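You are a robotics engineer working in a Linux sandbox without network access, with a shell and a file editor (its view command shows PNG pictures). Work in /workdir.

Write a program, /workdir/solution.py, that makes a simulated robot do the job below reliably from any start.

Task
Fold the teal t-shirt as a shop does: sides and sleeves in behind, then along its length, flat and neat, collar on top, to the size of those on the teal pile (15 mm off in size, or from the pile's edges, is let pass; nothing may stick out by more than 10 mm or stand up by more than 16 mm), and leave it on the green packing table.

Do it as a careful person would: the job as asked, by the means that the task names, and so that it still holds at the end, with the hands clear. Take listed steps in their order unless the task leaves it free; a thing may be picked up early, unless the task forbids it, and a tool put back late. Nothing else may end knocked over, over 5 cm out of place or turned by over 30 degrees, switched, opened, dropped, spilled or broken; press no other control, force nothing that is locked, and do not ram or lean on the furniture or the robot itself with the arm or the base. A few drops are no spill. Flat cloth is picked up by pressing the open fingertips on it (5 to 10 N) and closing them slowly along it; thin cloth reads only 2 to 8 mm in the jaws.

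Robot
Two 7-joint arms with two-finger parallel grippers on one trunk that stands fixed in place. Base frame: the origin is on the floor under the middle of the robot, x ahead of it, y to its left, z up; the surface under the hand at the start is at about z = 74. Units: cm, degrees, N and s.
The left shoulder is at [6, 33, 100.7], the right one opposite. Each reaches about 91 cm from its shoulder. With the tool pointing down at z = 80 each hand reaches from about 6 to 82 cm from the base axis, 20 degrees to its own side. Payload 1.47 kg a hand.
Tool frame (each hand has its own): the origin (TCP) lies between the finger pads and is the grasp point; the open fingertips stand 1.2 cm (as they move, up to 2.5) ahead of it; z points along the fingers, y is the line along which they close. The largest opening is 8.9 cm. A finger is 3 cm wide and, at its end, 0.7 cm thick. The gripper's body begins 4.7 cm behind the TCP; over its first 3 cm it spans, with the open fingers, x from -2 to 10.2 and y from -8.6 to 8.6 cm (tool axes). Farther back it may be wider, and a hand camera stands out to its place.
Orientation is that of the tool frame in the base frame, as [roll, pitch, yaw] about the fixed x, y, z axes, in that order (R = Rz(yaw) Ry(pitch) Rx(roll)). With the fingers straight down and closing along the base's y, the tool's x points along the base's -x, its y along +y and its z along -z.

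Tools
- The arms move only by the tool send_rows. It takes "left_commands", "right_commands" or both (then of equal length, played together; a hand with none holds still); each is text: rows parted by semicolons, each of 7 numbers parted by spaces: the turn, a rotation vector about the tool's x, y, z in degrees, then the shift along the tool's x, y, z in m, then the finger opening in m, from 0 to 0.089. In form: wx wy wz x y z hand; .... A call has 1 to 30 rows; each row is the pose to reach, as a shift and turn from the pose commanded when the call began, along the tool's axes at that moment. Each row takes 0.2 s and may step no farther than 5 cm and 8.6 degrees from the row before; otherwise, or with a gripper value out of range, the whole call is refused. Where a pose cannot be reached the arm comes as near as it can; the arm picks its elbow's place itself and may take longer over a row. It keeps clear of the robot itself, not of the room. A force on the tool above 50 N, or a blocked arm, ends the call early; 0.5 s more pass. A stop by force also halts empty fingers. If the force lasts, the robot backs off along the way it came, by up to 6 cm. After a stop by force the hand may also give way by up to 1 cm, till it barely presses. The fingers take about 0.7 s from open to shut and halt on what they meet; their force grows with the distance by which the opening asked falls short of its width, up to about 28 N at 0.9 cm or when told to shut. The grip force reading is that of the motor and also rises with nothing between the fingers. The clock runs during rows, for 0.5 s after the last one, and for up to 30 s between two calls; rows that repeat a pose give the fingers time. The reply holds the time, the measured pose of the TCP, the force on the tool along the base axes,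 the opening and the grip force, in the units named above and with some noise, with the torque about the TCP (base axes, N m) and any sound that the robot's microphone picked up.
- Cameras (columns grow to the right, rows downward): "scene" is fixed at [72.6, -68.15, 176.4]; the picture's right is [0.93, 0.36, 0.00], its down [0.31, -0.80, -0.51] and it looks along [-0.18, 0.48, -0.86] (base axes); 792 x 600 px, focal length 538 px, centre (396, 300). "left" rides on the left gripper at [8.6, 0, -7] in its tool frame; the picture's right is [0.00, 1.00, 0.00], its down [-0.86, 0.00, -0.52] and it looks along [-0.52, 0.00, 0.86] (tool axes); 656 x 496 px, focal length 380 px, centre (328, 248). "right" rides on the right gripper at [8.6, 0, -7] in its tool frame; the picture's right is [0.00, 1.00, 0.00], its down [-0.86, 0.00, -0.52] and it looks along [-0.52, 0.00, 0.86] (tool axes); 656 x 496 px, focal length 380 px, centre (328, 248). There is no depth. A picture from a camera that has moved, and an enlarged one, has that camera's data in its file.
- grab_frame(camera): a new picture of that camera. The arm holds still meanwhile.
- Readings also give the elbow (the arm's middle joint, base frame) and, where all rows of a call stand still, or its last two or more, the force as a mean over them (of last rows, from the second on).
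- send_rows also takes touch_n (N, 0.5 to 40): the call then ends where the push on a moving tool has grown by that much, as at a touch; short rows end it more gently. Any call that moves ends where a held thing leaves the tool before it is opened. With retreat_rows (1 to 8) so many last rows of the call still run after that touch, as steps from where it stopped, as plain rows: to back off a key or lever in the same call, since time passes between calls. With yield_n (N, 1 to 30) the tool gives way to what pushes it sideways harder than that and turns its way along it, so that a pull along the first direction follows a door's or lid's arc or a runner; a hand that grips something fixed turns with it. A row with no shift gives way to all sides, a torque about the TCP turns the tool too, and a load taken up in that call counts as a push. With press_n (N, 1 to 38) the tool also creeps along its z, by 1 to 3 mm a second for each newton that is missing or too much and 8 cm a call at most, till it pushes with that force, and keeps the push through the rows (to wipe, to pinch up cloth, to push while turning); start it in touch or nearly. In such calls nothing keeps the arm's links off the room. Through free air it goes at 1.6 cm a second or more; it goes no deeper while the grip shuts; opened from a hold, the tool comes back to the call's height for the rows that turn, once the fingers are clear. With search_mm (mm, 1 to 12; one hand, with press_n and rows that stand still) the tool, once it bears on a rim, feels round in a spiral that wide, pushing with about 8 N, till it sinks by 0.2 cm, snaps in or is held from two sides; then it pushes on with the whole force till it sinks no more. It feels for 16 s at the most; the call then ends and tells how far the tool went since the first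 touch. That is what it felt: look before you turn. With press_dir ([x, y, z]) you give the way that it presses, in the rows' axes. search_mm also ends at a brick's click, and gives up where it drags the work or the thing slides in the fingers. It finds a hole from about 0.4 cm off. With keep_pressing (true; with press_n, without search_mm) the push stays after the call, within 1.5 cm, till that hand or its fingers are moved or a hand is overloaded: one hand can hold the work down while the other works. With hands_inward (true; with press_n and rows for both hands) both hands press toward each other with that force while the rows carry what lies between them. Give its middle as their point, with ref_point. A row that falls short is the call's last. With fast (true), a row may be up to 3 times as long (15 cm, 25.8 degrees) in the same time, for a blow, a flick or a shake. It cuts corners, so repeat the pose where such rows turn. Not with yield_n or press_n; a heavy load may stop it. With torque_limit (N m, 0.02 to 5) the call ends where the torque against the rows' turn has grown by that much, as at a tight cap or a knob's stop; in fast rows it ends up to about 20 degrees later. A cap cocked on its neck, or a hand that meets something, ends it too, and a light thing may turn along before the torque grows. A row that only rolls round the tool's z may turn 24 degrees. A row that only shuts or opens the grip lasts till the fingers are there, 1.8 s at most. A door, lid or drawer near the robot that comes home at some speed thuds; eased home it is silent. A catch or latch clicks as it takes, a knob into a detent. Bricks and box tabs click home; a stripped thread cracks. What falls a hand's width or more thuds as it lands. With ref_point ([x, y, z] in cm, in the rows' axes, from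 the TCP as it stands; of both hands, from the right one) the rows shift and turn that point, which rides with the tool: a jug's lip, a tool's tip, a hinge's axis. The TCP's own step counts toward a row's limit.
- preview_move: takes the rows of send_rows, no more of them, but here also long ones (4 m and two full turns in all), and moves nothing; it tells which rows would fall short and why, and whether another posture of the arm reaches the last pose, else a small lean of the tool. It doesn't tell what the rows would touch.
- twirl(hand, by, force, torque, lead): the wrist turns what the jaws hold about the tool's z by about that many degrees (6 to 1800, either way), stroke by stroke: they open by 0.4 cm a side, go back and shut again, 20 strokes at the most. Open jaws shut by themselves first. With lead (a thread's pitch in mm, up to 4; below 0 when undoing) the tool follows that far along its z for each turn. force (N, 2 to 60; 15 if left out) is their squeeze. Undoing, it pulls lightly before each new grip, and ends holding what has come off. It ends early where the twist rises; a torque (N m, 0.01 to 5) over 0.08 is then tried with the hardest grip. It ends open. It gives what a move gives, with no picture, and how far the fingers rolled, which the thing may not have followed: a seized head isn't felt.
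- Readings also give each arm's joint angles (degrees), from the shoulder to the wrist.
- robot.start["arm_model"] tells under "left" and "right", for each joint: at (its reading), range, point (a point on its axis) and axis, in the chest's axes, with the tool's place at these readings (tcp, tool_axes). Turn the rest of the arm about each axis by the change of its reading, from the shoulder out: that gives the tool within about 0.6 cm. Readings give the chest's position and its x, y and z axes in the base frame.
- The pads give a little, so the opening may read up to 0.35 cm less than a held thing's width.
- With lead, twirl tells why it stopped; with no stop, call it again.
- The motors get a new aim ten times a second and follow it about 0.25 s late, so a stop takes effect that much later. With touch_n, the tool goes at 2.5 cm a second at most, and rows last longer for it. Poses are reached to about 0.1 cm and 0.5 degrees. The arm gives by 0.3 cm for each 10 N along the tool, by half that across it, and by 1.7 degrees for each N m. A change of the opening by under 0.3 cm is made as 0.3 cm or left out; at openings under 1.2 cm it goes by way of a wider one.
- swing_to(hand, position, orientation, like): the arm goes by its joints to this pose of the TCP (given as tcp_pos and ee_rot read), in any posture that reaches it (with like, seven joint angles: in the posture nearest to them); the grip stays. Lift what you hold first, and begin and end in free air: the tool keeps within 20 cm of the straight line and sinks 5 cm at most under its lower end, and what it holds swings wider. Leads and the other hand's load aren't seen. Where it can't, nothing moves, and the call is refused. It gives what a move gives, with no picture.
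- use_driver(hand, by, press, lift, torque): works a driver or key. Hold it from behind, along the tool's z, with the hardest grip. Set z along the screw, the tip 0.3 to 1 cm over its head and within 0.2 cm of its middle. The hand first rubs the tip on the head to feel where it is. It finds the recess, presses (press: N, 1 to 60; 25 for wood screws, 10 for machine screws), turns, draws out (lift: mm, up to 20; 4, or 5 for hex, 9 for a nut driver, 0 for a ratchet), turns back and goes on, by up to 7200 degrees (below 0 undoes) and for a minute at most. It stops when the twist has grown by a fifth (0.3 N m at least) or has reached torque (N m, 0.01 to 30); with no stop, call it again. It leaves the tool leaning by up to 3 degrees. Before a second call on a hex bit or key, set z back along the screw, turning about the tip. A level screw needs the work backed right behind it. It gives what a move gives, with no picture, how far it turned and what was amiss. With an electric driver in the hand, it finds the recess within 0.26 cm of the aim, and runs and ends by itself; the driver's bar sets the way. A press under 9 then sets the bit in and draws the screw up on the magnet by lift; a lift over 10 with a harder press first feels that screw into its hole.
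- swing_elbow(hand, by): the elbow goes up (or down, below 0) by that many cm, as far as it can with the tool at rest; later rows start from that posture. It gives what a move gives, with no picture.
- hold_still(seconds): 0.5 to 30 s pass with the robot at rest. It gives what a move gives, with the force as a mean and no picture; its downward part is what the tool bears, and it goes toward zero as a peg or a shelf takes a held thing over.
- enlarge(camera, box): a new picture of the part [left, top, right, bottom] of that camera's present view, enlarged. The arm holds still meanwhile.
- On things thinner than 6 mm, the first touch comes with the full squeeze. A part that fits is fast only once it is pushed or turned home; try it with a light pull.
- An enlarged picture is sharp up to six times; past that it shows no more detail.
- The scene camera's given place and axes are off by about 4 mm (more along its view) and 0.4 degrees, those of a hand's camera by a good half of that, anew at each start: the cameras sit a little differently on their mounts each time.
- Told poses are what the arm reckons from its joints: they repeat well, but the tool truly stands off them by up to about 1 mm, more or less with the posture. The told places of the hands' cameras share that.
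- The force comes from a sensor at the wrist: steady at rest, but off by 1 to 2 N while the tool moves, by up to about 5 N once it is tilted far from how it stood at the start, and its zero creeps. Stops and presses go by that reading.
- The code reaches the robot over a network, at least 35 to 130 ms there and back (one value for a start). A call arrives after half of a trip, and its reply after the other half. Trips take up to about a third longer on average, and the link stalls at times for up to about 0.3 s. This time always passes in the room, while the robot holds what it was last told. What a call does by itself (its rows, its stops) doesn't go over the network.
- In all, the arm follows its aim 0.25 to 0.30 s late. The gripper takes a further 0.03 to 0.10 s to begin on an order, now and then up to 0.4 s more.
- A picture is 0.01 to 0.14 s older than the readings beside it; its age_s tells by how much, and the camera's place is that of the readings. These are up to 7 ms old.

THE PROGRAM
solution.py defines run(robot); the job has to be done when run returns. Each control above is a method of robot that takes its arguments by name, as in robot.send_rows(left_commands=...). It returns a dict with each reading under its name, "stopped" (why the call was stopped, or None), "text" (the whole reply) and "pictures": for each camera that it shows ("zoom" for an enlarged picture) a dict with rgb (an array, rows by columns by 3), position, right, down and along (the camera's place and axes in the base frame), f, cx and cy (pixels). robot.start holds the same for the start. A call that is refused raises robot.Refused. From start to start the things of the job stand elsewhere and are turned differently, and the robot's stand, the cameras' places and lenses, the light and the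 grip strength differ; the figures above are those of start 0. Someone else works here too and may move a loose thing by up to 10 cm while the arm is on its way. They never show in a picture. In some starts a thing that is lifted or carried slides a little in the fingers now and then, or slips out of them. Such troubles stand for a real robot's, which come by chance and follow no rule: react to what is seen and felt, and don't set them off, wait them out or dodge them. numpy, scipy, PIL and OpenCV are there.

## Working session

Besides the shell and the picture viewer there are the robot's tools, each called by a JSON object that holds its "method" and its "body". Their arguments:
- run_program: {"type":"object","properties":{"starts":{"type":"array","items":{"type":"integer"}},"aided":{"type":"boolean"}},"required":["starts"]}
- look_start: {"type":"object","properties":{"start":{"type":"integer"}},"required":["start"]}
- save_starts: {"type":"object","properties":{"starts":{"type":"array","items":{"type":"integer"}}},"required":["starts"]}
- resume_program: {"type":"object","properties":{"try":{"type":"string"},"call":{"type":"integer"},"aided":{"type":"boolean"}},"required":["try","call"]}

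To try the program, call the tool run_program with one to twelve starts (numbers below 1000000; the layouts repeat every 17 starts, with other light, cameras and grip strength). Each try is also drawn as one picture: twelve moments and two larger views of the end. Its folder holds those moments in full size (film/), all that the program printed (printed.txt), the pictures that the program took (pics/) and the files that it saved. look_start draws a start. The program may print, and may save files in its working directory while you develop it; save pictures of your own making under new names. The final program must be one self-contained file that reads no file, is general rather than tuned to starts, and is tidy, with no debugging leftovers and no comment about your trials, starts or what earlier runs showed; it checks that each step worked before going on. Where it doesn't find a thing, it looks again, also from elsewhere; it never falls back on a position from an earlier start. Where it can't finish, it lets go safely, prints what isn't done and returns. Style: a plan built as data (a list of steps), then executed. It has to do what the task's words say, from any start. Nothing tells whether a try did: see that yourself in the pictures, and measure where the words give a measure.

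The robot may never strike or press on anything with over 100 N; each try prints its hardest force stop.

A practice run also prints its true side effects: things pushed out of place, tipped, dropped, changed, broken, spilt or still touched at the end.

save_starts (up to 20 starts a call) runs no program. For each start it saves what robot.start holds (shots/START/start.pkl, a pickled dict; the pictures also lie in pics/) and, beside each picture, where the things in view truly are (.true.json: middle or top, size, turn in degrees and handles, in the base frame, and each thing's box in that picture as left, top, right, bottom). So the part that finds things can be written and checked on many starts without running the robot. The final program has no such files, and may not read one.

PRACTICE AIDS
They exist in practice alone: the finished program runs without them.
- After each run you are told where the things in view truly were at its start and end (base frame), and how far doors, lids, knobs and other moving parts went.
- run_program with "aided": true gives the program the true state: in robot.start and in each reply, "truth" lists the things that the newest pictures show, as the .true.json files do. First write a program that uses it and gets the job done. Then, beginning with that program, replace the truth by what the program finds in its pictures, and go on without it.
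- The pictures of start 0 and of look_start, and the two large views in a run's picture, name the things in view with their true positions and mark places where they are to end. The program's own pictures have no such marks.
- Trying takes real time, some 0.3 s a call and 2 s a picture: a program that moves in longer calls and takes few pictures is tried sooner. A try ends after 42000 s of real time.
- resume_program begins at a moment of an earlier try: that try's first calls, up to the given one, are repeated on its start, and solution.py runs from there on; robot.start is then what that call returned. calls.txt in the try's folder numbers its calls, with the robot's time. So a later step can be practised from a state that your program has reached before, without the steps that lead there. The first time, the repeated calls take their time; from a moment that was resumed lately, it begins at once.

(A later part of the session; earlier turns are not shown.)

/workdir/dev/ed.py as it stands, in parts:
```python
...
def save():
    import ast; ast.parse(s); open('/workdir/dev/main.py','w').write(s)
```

```bash
cd /workdir && cat solution.py | sed -n 431,900p
```

```text
        for part in np.array_split(np.arange(count), -(-count // 30)):
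            commands = {hand + "_commands": self.rows(hand, [track[i] for i in part]) for hand, track in tracks.items()}
            self.state = self.robot.send_rows(**commands, **options)
            for hand, track in tracks.items():
                self.opening[hand] = track[part[-1]].opening
            miss = max(np.linalg.norm(self.pose(hand).position - tracks[hand][part[-1]].position) for hand in tracks)
            if self.state["stopped"] or miss > 1.0:
                return False
        return True

    def travel(self, *ways, step=4.5):
        """Goes straight from way to way, each a dict of poses by hand; tells whether all hands arrived."""
        now = {hand: self.pose(hand) for hand in HANDS if any(hand in way for way in ways)}
        tracks = {hand: [] for hand in now}
        for way in ways:
            goal = {**now, **way}
            turns = {hand: (now[hand].rotation.inv() * goal[hand].rotation).as_rotvec(degrees=True) for hand in now}
            count = int(max(max(np.linalg.norm(goal[hand].position - now[hand].position) / step,
                                np.linalg.norm(turns[hand]) / 7.5) for hand in now)) + 1
            for hand, (position, rotation, opening) in now.items():
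                for t in np.arange(1, count + 1) / count:
                    tracks[hand].append(Pose(position + (goal[hand].position - position) * t,
                                             rotation * Rotation.from_rotvec(turns[hand] * t, degrees=True),
                                             opening + (goal[hand].opening - opening) * t))
            now = goal
        return self.play(tracks)

    def nearest(self, ways):
        """The index of the way that the hands have come to."""
        return int(np.argmin([sum(np.linalg.norm(pose.position - self.pose(hand).position)
                                  for hand, pose in way.items()) for way in ways]))

    def lost_hold(self):
        return "left the tool" in (self.state["stopped"] or "")

    def move(self, *ways):
        """Travels, and goes on where a call ends only because cloth has come off the fingers."""
        for _ in range(ATTEMPTS):
            if self.travel(*ways):
                return True
            if not self.lost_hold():
                break
            ways = ways[self.nearest(ways):]
        return False

    def failure(self):
        return Halt(f"an arm did not arrive ({self.state['stopped'] or 'out of reach'})")

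    def must_move(self, *ways):
        if not self.move(*ways):
            raise self.failure()

    def rise(self, z=92.0):
        """Takes each hand that is lower straight up to this height."""
        poses = {hand: self.pose(hand) for hand in HANDS}
        way = {hand: pose._replace(position=np.array([*within_reach(hand, pose.position[:2], 32, 62), z]))
               for hand, pose in poses.items() if pose.position[2] < z - 1}
        if way:
            self.move(way)


# ---------------------------------------------------------------- the job

class Job:
    def __init__(self, robot):
        self.arms = Arms(robot)
        self.pile_size = self.pile_edge = None
        self.frame = self.half_hem = self.half_width = self.length = None
        self.bumps = []

    # Looking

    def view(self, hand, place, height):
        """A picture from this height over the table, with the place clear of the fingers."""
        arms = self.arms
        pose = viewpoint(hand, place, height)
        here = arms.pose(hand)
        near = (np.linalg.norm(here.position - pose.position) < 14
                and (here.rotation.inv() * pose.rotation).magnitude() < 0.2)
        if not near:
            arms.rise()
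            arms.swing(hand, pose.position, pose.rotation, SIDE_BY_SIDE[hand])
        if near or arms.opening[hand] < WIDE_OPEN:
            arms.move(*[{hand: pose}] * 3)
        return arms.picture(hand)

    def search(self, hand, places, height, z, areas):
        """A picture and the whole outline in it of a teal thing with such an area; None if there is none."""
        for place in places:
            for aside in (3, 3, 0, 6, 3):
                picture = self.view(hand, place, height)
                found = [(c, to_plane(picture, c, z)) for c in teal_contours(picture)]
                found = [(c, outline) for c, outline in found if areas[0] / 2 < area(outline) < areas[1]]
                if not found:
                    break
                pixels, outline = min(found, key=lambda item: np.linalg.norm(centroid(item[1]) - place))
                if in_clear_view(picture, pixels, WIDE_OPEN).all() and area(outline) > areas[0]:
                    return picture, outline
                place = (outline.min(0) + outline.max(0)) / 2 - (0, aside)
        return None

    def park_right(self):
        self.arms.rise()
        if self.arms.pose("right").position[1] > PARKED[1] + 5:
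            self.arms.swing("right", PARKED, down(90), SIDE_BY_SIDE["right"])

    def shirt_outline(self, place, least, z):
        self.park_right()
        found = self.search("left", [place, (50, 20), (45, 0)], 53, z, (least, 2200))
        if found is None:
            raise Halt("the shirt is not in sight")
        return found[1]

    def find_sides(self, offsets, share):
        """The outline of the partly folded shirt, with the axes set anew by its straight sides."""
        outline = self.shirt_outline(self.frame.at((2, self.length / 2)), 480, TABLE + 0.5)
        self.frame = edge_frame(self.frame, outline, offsets, share)
        return outline

    def find_by_far_side(self):
        return self.find_sides([self.half_hem], 0.45)

    def find_by_near_fold(self):
        return self.find_sides([-self.half_width], 0.85)

    def find_strip(self):
        return self.find_sides([-self.half_width, self.half_width], 0.87)

    def find_packet(self):
        outline = self.shirt_outline(self.frame.at((0, self.length / 4)), 220, TABLE + 1.4)
        self.frame = packet_frame(self.frame, outline)
        return outline

    # Handling

    def hover(self, grips):
        self.arms.must_move({hand: finger_pose(g.point, HOVER, g.inward, g.yaw, g.style.opening, finger=1)
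                             for hand, g in grips.items()})

    def pinch(self, grips):
        """Presses the fingertips on the cloth and draws the outer finger to the inner one."""
        def pose(g, above, gap, opening):
            start = finger_pose(g.point, g.top + above, g.inward, g.yaw, g.style.opening, g.style.tilt, finger=1)
            return Pose(start.position + (*g.inward * (g.style.opening - gap) / 2, 0), start.rotation, opening)

        self.arms.must_move(*[{hand: pose(g, above, g.style.opening, g.style.opening) for hand, g in grips.items()}
                              for above in (2.0, 1.0, 0.0)])
        tracks = {}
        for hand, g in grips.items():
            wide = g.style.opening
            steps = [(wide + 0.1, wide), (wide + 0.05, wide), (wide, wide),
                     *[(gap, gap) for gap in np.linspace(wide, 1.3, 4)], (0.7, 0.0), (0.4, 0.0)]
            tracks[hand] = [pose(g, 0.0, gap, opening) for gap, opening in steps]
        self.arms.play(tracks, press_n=PINCH_FORCE)

    def take(self, grips, outline):
        """Pinches the cloth at the grips and lifts it a little, again where a hand misses."""
        taken, wanted = {}, dict(grips)
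        for attempt in range(ATTEMPTS):
            self.hover(wanted)
            shifts = {hand: local_shift(self.arms.picture(hand), outline, grips[hand]) for hand in wanted}
            if any(shift is None for shift in shifts.values()):
                self.lay_back(taken)
                raise Again("the shirt does not lie as it was seen")
            if attempt == 0:
                self.frame = Frame(self.frame.origin + np.mean(list(shifts.values()), 0), self.frame.v)
            wanted = {hand: replace(g, edge=grips[hand].edge + shifts[hand]) for hand, g in wanted.items()}
            self.pinch(wanted)
            self.arms.move(*[self.lifted(wanted)] * 2)
            for hand, g in list(wanted.items()):
                if self.arms.gap(hand) >= (g.style.least if attempt < 2 else HELD):
                    taken[hand] = wanted.pop(hand)
            if not wanted:
                return taken
            self.lay_back(wanted)
            wanted = {hand: g.styled(opening=g.style.opening + 0.3) for hand, g in wanted.items()}
        self.lay_back(taken)
        raise Again("the cloth could not be pinched")

    def lay_back(self, grips):
        """Lets go of the cloth where it was taken and strokes the pinch out of it, as far as the arms can."""
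        if not grips:
            return
        ends = {hand: (g.point, -g.inward) for hand, g in grips.items()}
        grips = {hand: g.styled(lean=0, pin=1.6, sweep=g.style.opening + g.style.lap + 2.5)
                 for hand, g in grips.items()}
        with suppress(Halt):
            self.release(grips, ends, {hand: g.top for hand, g in grips.items()})

    def still_held(self, grips):
        return {hand: g for hand, g in grips.items() if self.arms.gap(hand) >= HELD}

    def carry(self, grips, ways):
        """Moves with the cloth in the jaws. If a hand loses it early on, the other takes its part back."""
        if self.arms.travel(*ways):
            return
        held, passed = self.still_held(grips), self.arms.nearest(ways)
        if len(held) == len(grips) and not self.arms.lost_hold():
            raise self.arms.failure()
        if len(held) == len(grips) or passed > 0.7 * len(ways):
            self.arms.must_move(*ways[passed:])
            return
        self.arms.move(*ways[passed::-1], self.lifted(grips))
        self.lay_back(held)
        raise Again("the cloth slipped out of a hand")

    def lifted(self, grips, lean=0.0):
        """The poses with the pinched cloth just off the table."""
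        return {hand: self.holding(g, g.point, g.top + 0.9, g.inward, lean) for hand, g in grips.items()}

    @staticmethod
    def holding(grip, point, z, ahead, lean=0.0):
        return finger_pose(point, z, ahead, grip.yaw, 0.0, lean, finger=1, gap=0.4)

    def fold(self, grips, line, across, beds, lean=0.0):
        """Carries the held edge over the line through a point, in the direction across, and strokes it flat.

        beds are the heights of what each hand lays its part on; lean is that of the hands at the outset.
        """
        count = max(12, int(max((line - g.point) @ across for g in grips.values()) * 1.4))
        ways, ends = [{} for _ in range(count)], {}
        for hand, g in grips.items():
            span = 2 * (line - g.point) @ across - g.style.slack
            skew = angle_from(across, g.inward)
            for way, t in zip(ways, np.arange(1, count + 1) / count):
                share = (t + (1 - np.cos(np.pi * t)) / 2) / 2
                point, ahead = g.point + across * span * share, turned(across, skew * (1 - 2 * share))
                rise = min(g.style.arc, CLIMB * span * share, DESCENT * span * (1 - share))
                z = (g.top + 0.9) * (1 - share) + (beds[hand] + 1.0) * share + rise
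                way[hand] = self.holding(g, point, z, ahead, lean * (1 - t) + g.style.lean * t)
            ends[hand] = point, ahead
        self.carry(grips, ways)
        self.release(grips, ends, beds)

    def release(self, grips, ends, beds):
        """Opens the jaws, pins the cloth with the finger nearer the fold and strokes the edge out with the other."""
        def pose(hand, back, z, opening, lean):
            point, ahead = ends[hand]
            return finger_pose(point - ahead * back, z, ahead, grips[hand].yaw, opening, lean, finger=-1)

        def pinning(above, share):
            return {hand: pose(hand, g.style.pin, (TABLE + beds[hand]) / 2 + 0.3 + above,
                               1.3 + (g.style.sweep - 1.3) * share, -STROKE_TILT) for hand, g in grips.items()}

        off = [{hand: pose(hand, back, beds[hand] + above, opening, g.style.lean) for hand, g in grips.items()}
               for back, above, opening in ((0.4, 1.1, 2.0), (1.0, 1.3, 3.0), (1.0, 2.5, 3.0), (1.0, 4.5, 3.0))]
        self.arms.must_move(*off, pinning(4.6, 0), pinning(2.0, 0), pinning(0, 0))
        stroke = [pinning(0, share) for share in (0, 0, *np.linspace(0, 1, 12))]
        self.arms.play({hand: [way[hand] for way in stroke] for hand in grips}, press_n=PIN_FORCE)
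        self.arms.must_move(pinning(2.0, 1), pinning(5.0, 1))

    def pat(self, spots):
        """Presses straight down on each spot in turn, with the left hand."""
        self.arms.move(*[{"left": finger_pose(spot, TABLE + height, self.frame.u, 90, 2.4)}
                         for spot in spots for height in (5.0, 2.5, 1.2, 1.2, 2.5, 5.0)])

    def let_go(self):
        """Sets down whatever is held, opens the jaws and takes the hands up."""
        arms = self.arms
        shut = {hand: arms.pose(hand) for hand in HANDS if arms.opening[hand] == 0}
        low = {hand: pose._replace(position=np.array([*pose.position[:2], min(pose.position[2], TABLE + 5.0)]))
               for hand, pose in shut.items()}
        if low:
            arms.move(low)
            arms.move(*[{hand: arms.pose(hand)._replace(opening=4.0) for hand in low}] * 3)
        arms.rise()

    # The steps of the plan

    def measure_pile(self):
        found = self.search("right", [(38, -26), (45, -35), (35, -15)], 38, TABLE + 3, (180, 600))
        if found is None:
            raise Halt("the pile is not in sight")
        middle = centroid(found[1])
        pictures = [self.view("right", middle + (dx, -4), 38) for dx in (-4, 4, 0)]
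        points = grid(Frame(middle, (0, 1)), (-5, 5), (-5, 5))
        heights = height_map(pictures[:2], points, TABLE + np.arange(0, 12, 0.15))
        if np.isnan(heights).mean() > 0.5:
            raise Halt("the pile's height could not be seen")
        rim = np.nanmedian(heights) - 1.0
        outline = min((to_plane(pictures[2], c, rim) for c in teal_contours(pictures[2])),
                      key=lambda o: np.linalg.norm(centroid(o) - middle))
        self.pile_size = sorted(cv2.minAreaRect(outline.astype(np.float32))[1])
        self.pile_edge = outline[:, 1].max()
        self.half_width = (self.pile_size[0] - SPREAD) / 2

    def check_pile(self):
        width, length = self.pile_size
        if width < 12 or length > 2 * width:
            raise Again("what was measured is not the shape of a folded shirt")
        print(f"Those on the pile measure {width:.1f} x {length:.1f} cm.")

    def take_side(self, outline, side):
        grips = side_grips(self.frame, outline, side, self.half_width)
        if list(grips) == ["right"]:
            self.arms.swing("left", ROOMY["left"][1], down(90), SIDE_BY_SIDE["left"])
        return grips and self.take(grips, outline)

    def draw_to_work_place(self, grips):
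        """Draws the open shirt toward the robot by its near side, square and clear of the pile."""
        frame, half = self.frame, self.length / 2
        middle, sign = frame.at((0, half)), np.sign(frame.v[1])
        pull = middle[0] - WORK_PLACE[0]
        y = max(WORK_PLACE[1] + sign * 0.75, self.pile_edge + half + (4.5 if sign > 0 else 2.5))
        y = np.clip(y, middle[1] - 0.4 * pull, middle[1] + 0.4 * pull)
        self.frame = goal = Frame((middle[0] - pull, y - sign * half), (0, sign))
        turn = angle_from(frame.v, goal.v)
        grips = {hand: replace(g, edge=goal.at(frame.local(g.edge)), inward=turned(g.inward, turn))
                 for hand, g in grips.items()}
        way = self.lifted(grips, DRAW_LEAN)
        if self.arms.travel(way, step=1.5):
            return grips
        self.lay_back({hand: replace(g, edge=g.edge + (self.arms.pose(hand).position - way[hand].position)[:2])
                       for hand, g in grips.items()})
        raise Again("the shirt did not come all the way")

    def fold_near_side(self):
        if self.frame is None:
            outline = self.shirt_outline((48, 12), 900, TABLE + 0.35)
            self.frame = open_shirt_frame(outline)
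            local = self.frame.local(outline)
            self.half_hem, self.length = hem_side(local)[0], local[:, 1].max()
        else:
            outline = self.find_by_far_side()
        grips, lean = self.take_side(outline, -1), 0
        if len(grips) == 2 and self.frame.at((0, self.length / 2))[0] > WORK_PLACE[0] + 1.5:
            grips, lean = self.draw_to_work_place(grips), DRAW_LEAN
        if grips:
            beds = dict.fromkeys(grips, TABLE + CLOTH)
            self.fold(grips, self.frame.at((-self.half_width, 0)), self.frame.u, beds, lean)

    def check_near_side(self):
        outline = self.find_by_far_side()
        if side_grips(self.frame, outline, -1, self.half_width):
            raise Again("a part of the near side still lies out")

    def fold_far_side(self):
        grips = self.take_side(self.find_by_near_fold(), 1)
        beds = {hand: TABLE + CLOTH * (1 if self.frame.local(g.edge)[1] < 10 else 2) for hand, g in grips.items()}
        if grips:
            self.fold(grips, self.frame.at((self.half_width, 0)), -self.frame.u, beds)

    def check_far_side(self):
        outline = self.find_by_near_fold()
        if side_grips(self.frame, outline, 1, self.half_width):
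            raise Again("a part of the far side still lies out")
        width = measures(self.frame, outline)[0]
        if abs(width - self.pile_size[0]) > 2 * SIZE_LEEWAY:
            raise Halt(f"the shirt has come out {width:.1f} cm wide")

    def fold_length(self):
        outline = self.find_strip()
        length = self.frame.local(outline)[:, 1].max()
        grips = shoulder_grips(self.frame, outline)
        x, y = grips["left"].point
        posture = [np.interp(y, list(LEFT_ELBOW_OUT), joint) for joint in zip(*LEFT_ELBOW_OUT.values())]
        self.arms.swing("left", (x + 4, y, 94), down(0), posture)
        x, y = grips["right"].point
        self.arms.must_move({"right": Pose(np.array([x - 3, y, 92]), down(180), SHOULDER.opening)})
        grips = self.take(grips, outline)
        beds = dict.fromkeys(grips, TABLE + 3 * CLOTH)
        self.fold(grips, self.frame.at((0, length / 2)), turned(-self.frame.v, -CREEP), beds)

    def check_length(self):
        outline = self.find_packet()
        share = self.frame.local(outline)[:, 1].max() / self.length
        if share > 0.9:
            raise Again("the shirt still lies at its full length")
        if share > 0.62:
            raise Halt("the collar end does not lie on the hem")

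    def pat_flat(self):
        outline = self.find_packet()
        width, length, _ = measures(self.frame, outline)
        side = np.linspace(2.8, length - 2.6, 4)
        rows = [(1.8 - width / 2, side), (0.0, np.linspace(length - 3.2, 3.5, 3)), (width / 2 - 1.8, side)]
        self.pat([self.frame.at(spot) for spot in self.bumps or [(u, v) for u, vs in rows for v in vs]])

    def check_flat(self):
        outline = self.find_packet()
        width, length, _ = measures(self.frame, outline)
        pictures = [self.view("left", self.frame.at((0, length / 2)) + (dx, -3), 34) for dx in (-4, 4)]
        self.bumps = [self.frame.local(bump) for bump in bumps(pictures, self.frame, width, length)]
        if self.bumps:
            raise Again("a part of the shirt stands up")

    def clear_away(self):
        self.let_go()

    def check_size(self):
        outline = self.find_packet()
        width, length, out = measures(self.frame, outline)
        print(f"The shirt measures {width:.1f} x {length:.1f} cm; it sticks out by {out:.1f} cm at most.")
        if np.abs(np.subtract(sorted((width, length)), self.pile_size)).max() > SIZE_LEEWAY or out > EDGE_LEEWAY:
            raise Halt("the shirt is folded, but not as neatly to size as asked")


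PLAN = [
    Step("measure the pile", Job.measure_pile, Job.check_pile),
    Step("fold in the near side and sleeve", Job.fold_near_side, Job.check_near_side),
    Step("fold in the far side and sleeve", Job.fold_far_side, Job.check_far_side),
    Step("fold the collar end over onto the hem", Job.fold_length, Job.check_length),
    Step("pat it flat", Job.pat_flat, Job.check_flat),
    Step("leave it at the pile's size, with the hands clear", Job.clear_away, Job.check_size),
]


def perform(job, step):
    """Does a step until its check is passed, a few times at most."""
    for remaining in reversed(range(ATTEMPTS)):
        try:
            step.action(job)
            step.check(job)
            return
        except Again as reason:
            if not remaining:
                raise
            print(f"Looking again: {reason}.")
            job.let_go()


def run(robot):
    job = Job(robot)
    for index, step in enumerate(PLAN):
        try:
            perform(job, step)
        except (Halt, robot.Refused) as trouble:
            print(f"Stopped: {trouble}. Not done: {'; '.join(step.name for step in PLAN[index:])}.")
            with suppress(Halt, robot.Refused):
                job.let_go()
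            return
    print("The shirt is folded.")
```

```bash
cd /workdir && python3 dev/hm.py '038_start2028' '038_start2029' '038_start2043' '038_start2049' '038_start2051' && cp pics/hm.png pics/hm038.png && cat dev/mont.py && python3 - <<'E'
from PIL import Image
ims=[Image.open(f'/workdir/runs/038_start2051/pics/{n}.png').convert('RGB') for n in ('039_right','040_left','051_left','066_left')]
W,H=ims[0].size
m=Image.new('RGB',(2*W,2*H))
for i,im in enumerate(ims): m.paste(im,((i%2)*W,(i//2)*H))
m.save('/workdir/pics/m2051.png')
E
ls runs/038_start2025 runs/038_start2025/film
```

```text
import sys,glob,os
from PIL import Image, ImageDraw
# mont.py cols width run:idx,idx ...   (idx = order among the program's pictures; negative from the end; none = all)
cols=int(sys.argv[1]); w=int(sys.argv[2]); fs=[]
for a in sys.argv[3:]:
    r,_,ids=a.partition(':')
    runs=sorted(glob.glob(f'/workdir/runs/{r}')) or sorted(glob.glob(f'/workdir/runs/{r}*'))
    for run in runs:
        al=[f for f in sorted(glob.glob(f'{run}/pics/*.png')) if '/000_' not in f]
        for i in (ids.split(',') if ids else range(len(al))):
            try: fs.append(al[int(i)])
            except ValueError: fs.append(sorted(glob.glob(f'{run}/{i}'))[0])
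            except IndexError: fs.append(None)
h=int(w*.757); W=Image.new('RGB',(w*cols,h*((len(fs)+cols-1)//cols)))
for j,f in enumerate(fs):
    if not f: continue
    im=Image.open(f).convert('RGB'); k=min(w/im.width,h/im.height); im=im.resize((int(im.width*k),int(im.height*k)),Image.LANCZOS); ImageDraw.Draw(im).text((4,4),f.split('/')[3]+' '+os.path.basename(f),fill=(255,255,0)); W.paste(im,((j%cols)*w,(j//cols)*h))
W.save('/workdir/pics/m.png'); print(W.size)
runs/038_start2025:
calls.txt
film
film.png
pics
printed.txt
solution.py

runs/038_start2025/film:
00_0s.png
01_11s.png
02_24s.png
03_35s.png
04_49s.png
05_61s.png
06_67s.png
07_81s.png
08_92s.png
09_104s.png
10_127s.png
11_136s.png
```

View /workdir/pics/hm038.png

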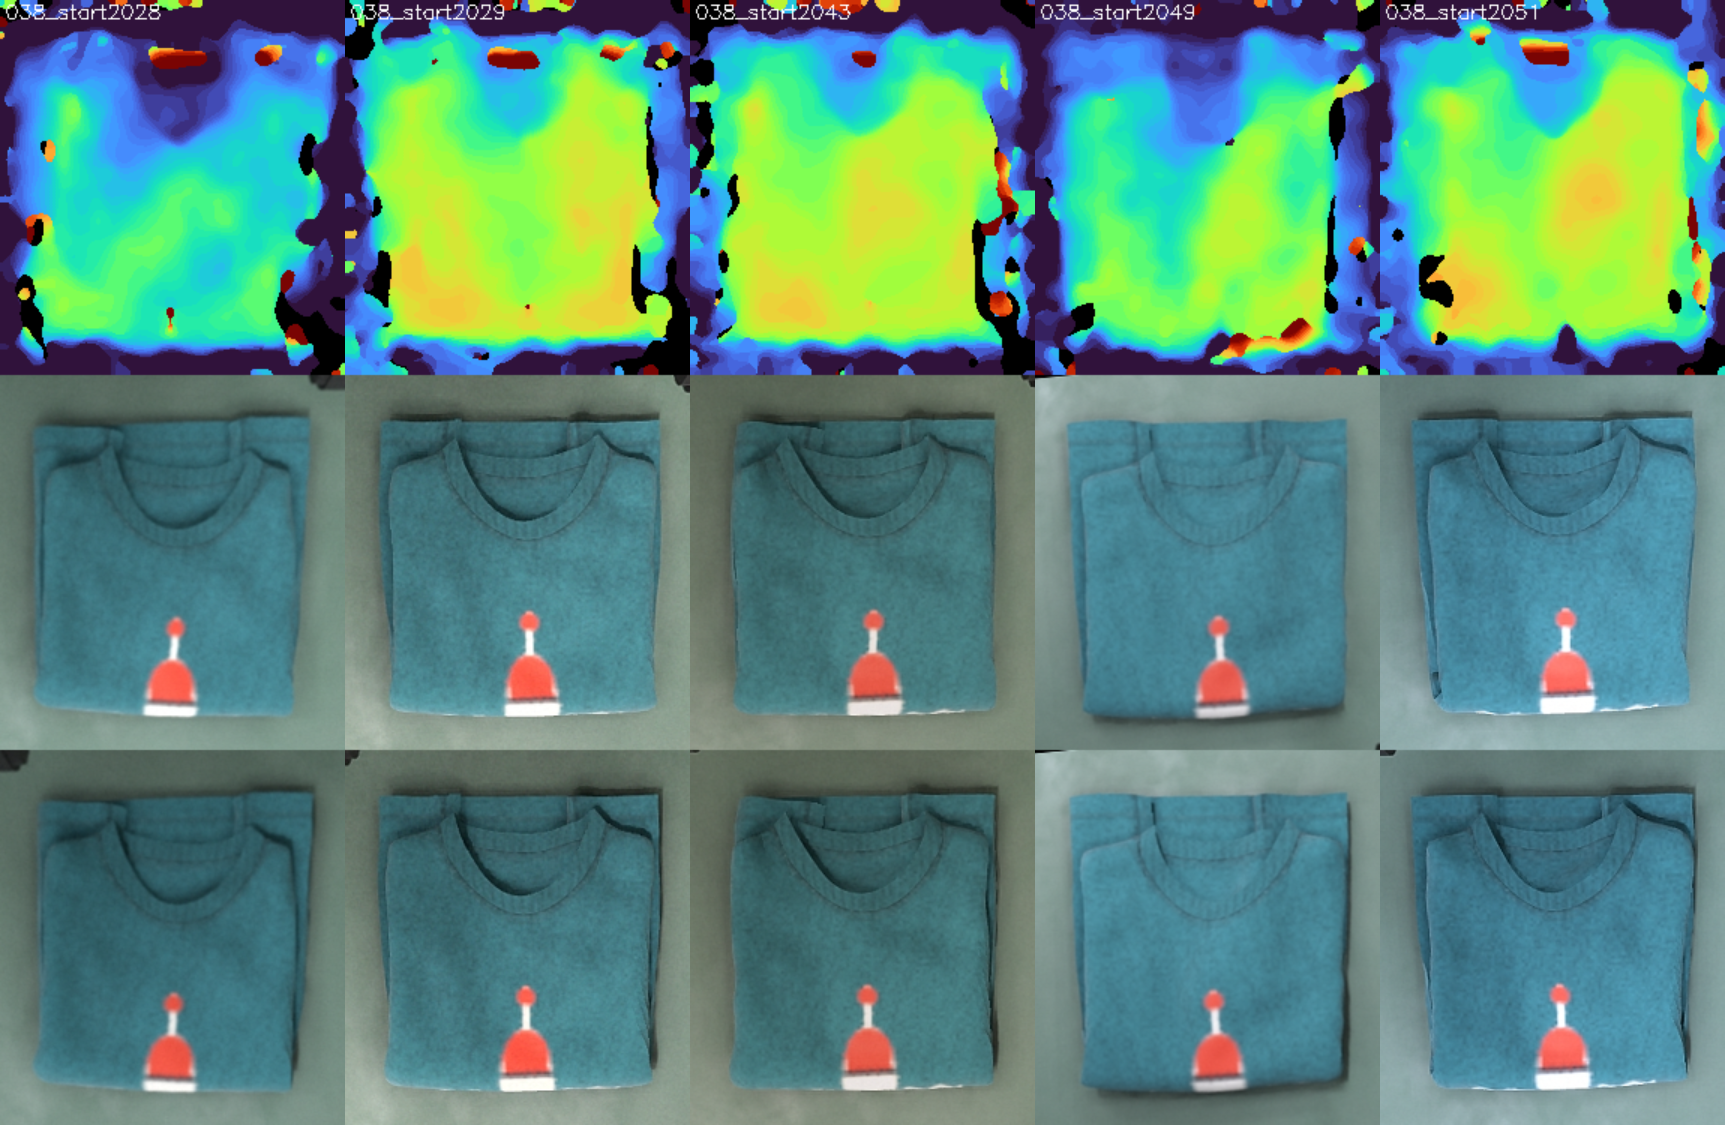

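View /workdir/pics/m2051.png

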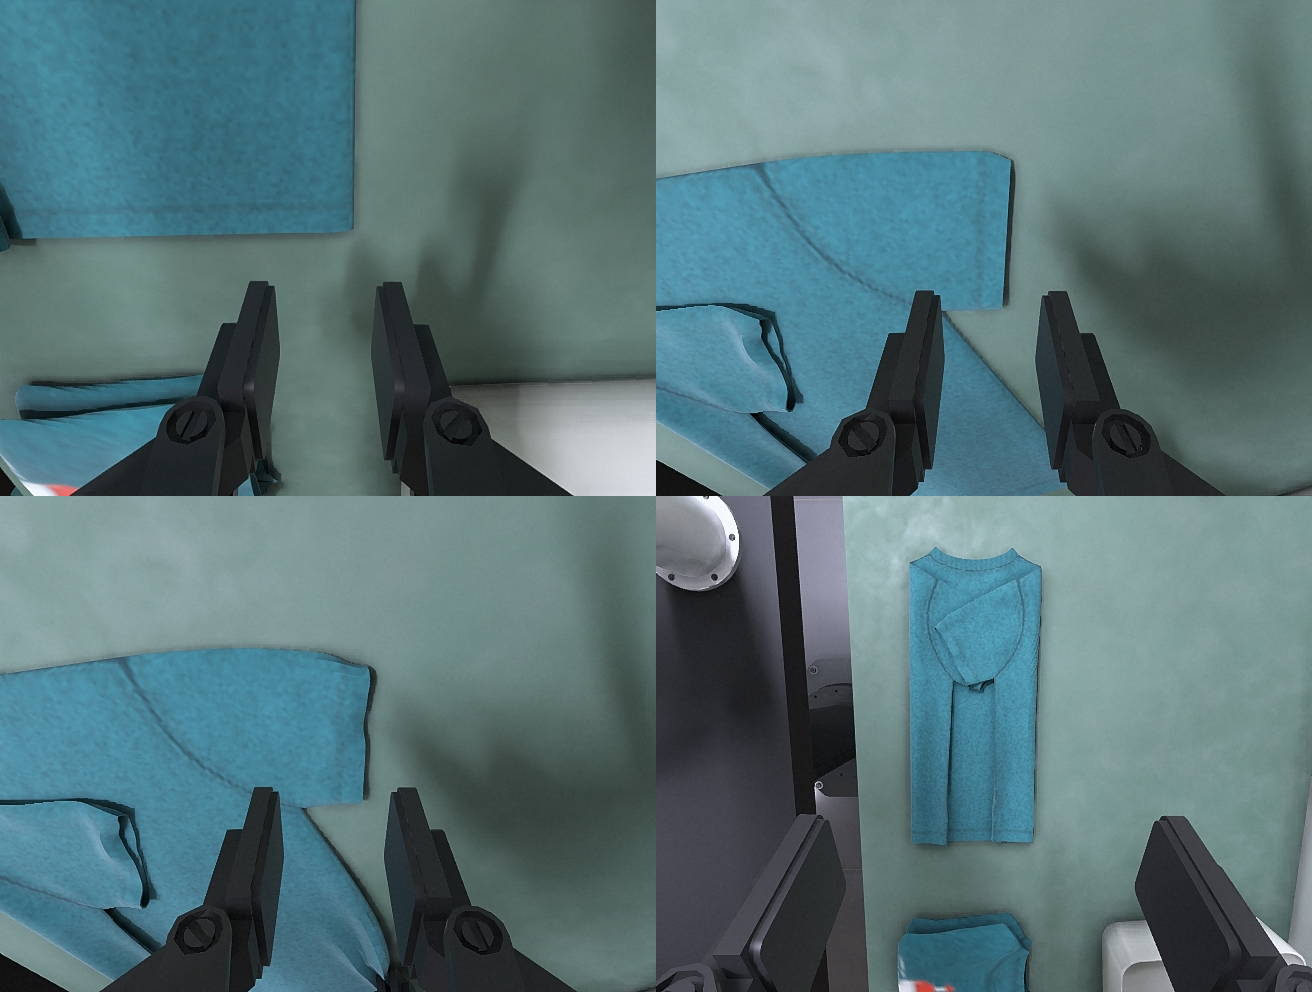

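View /workdir/runs/038_start2025/film.png

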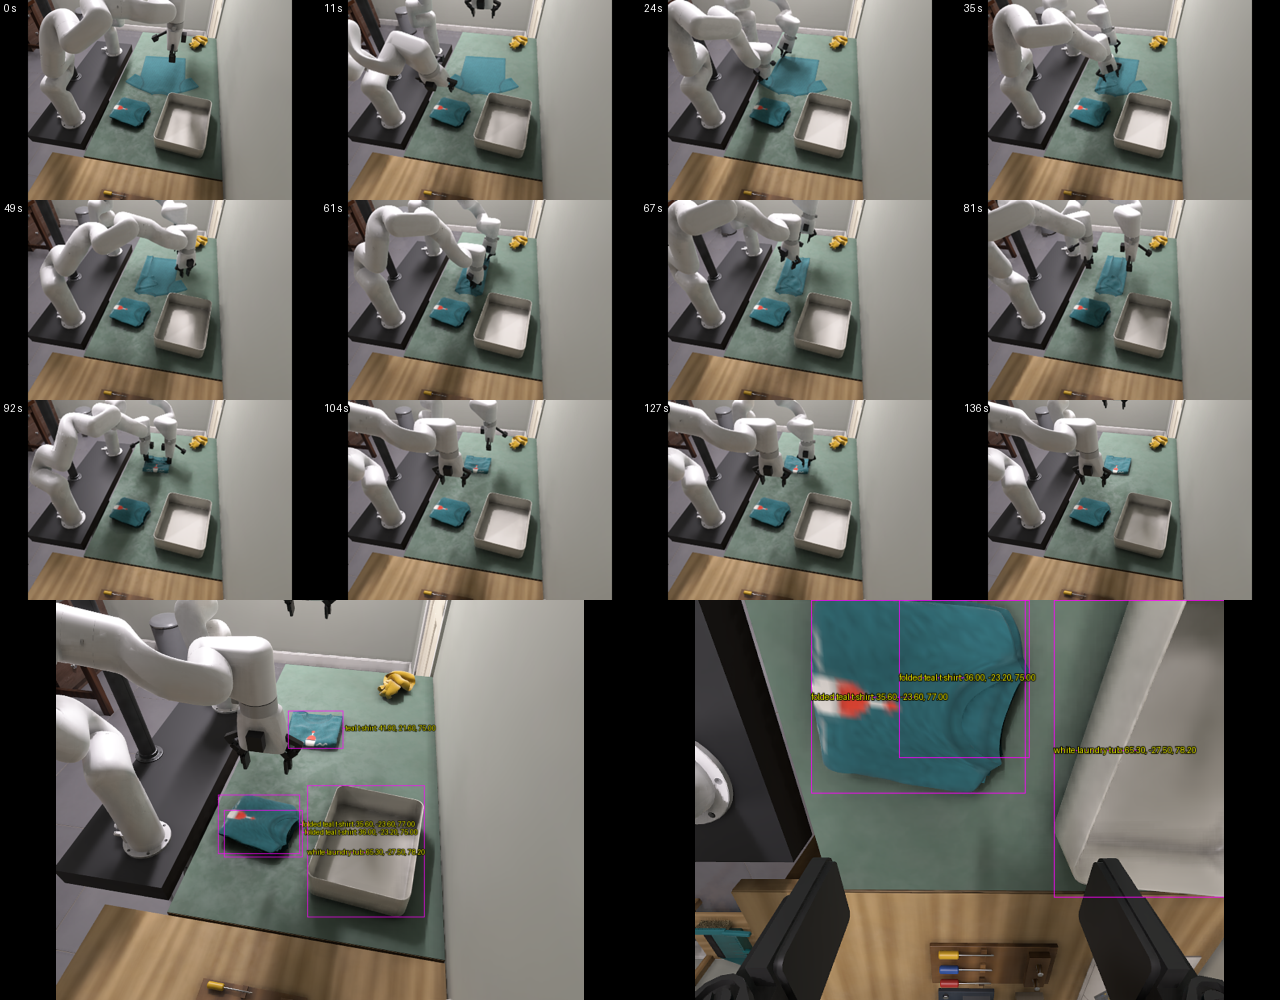

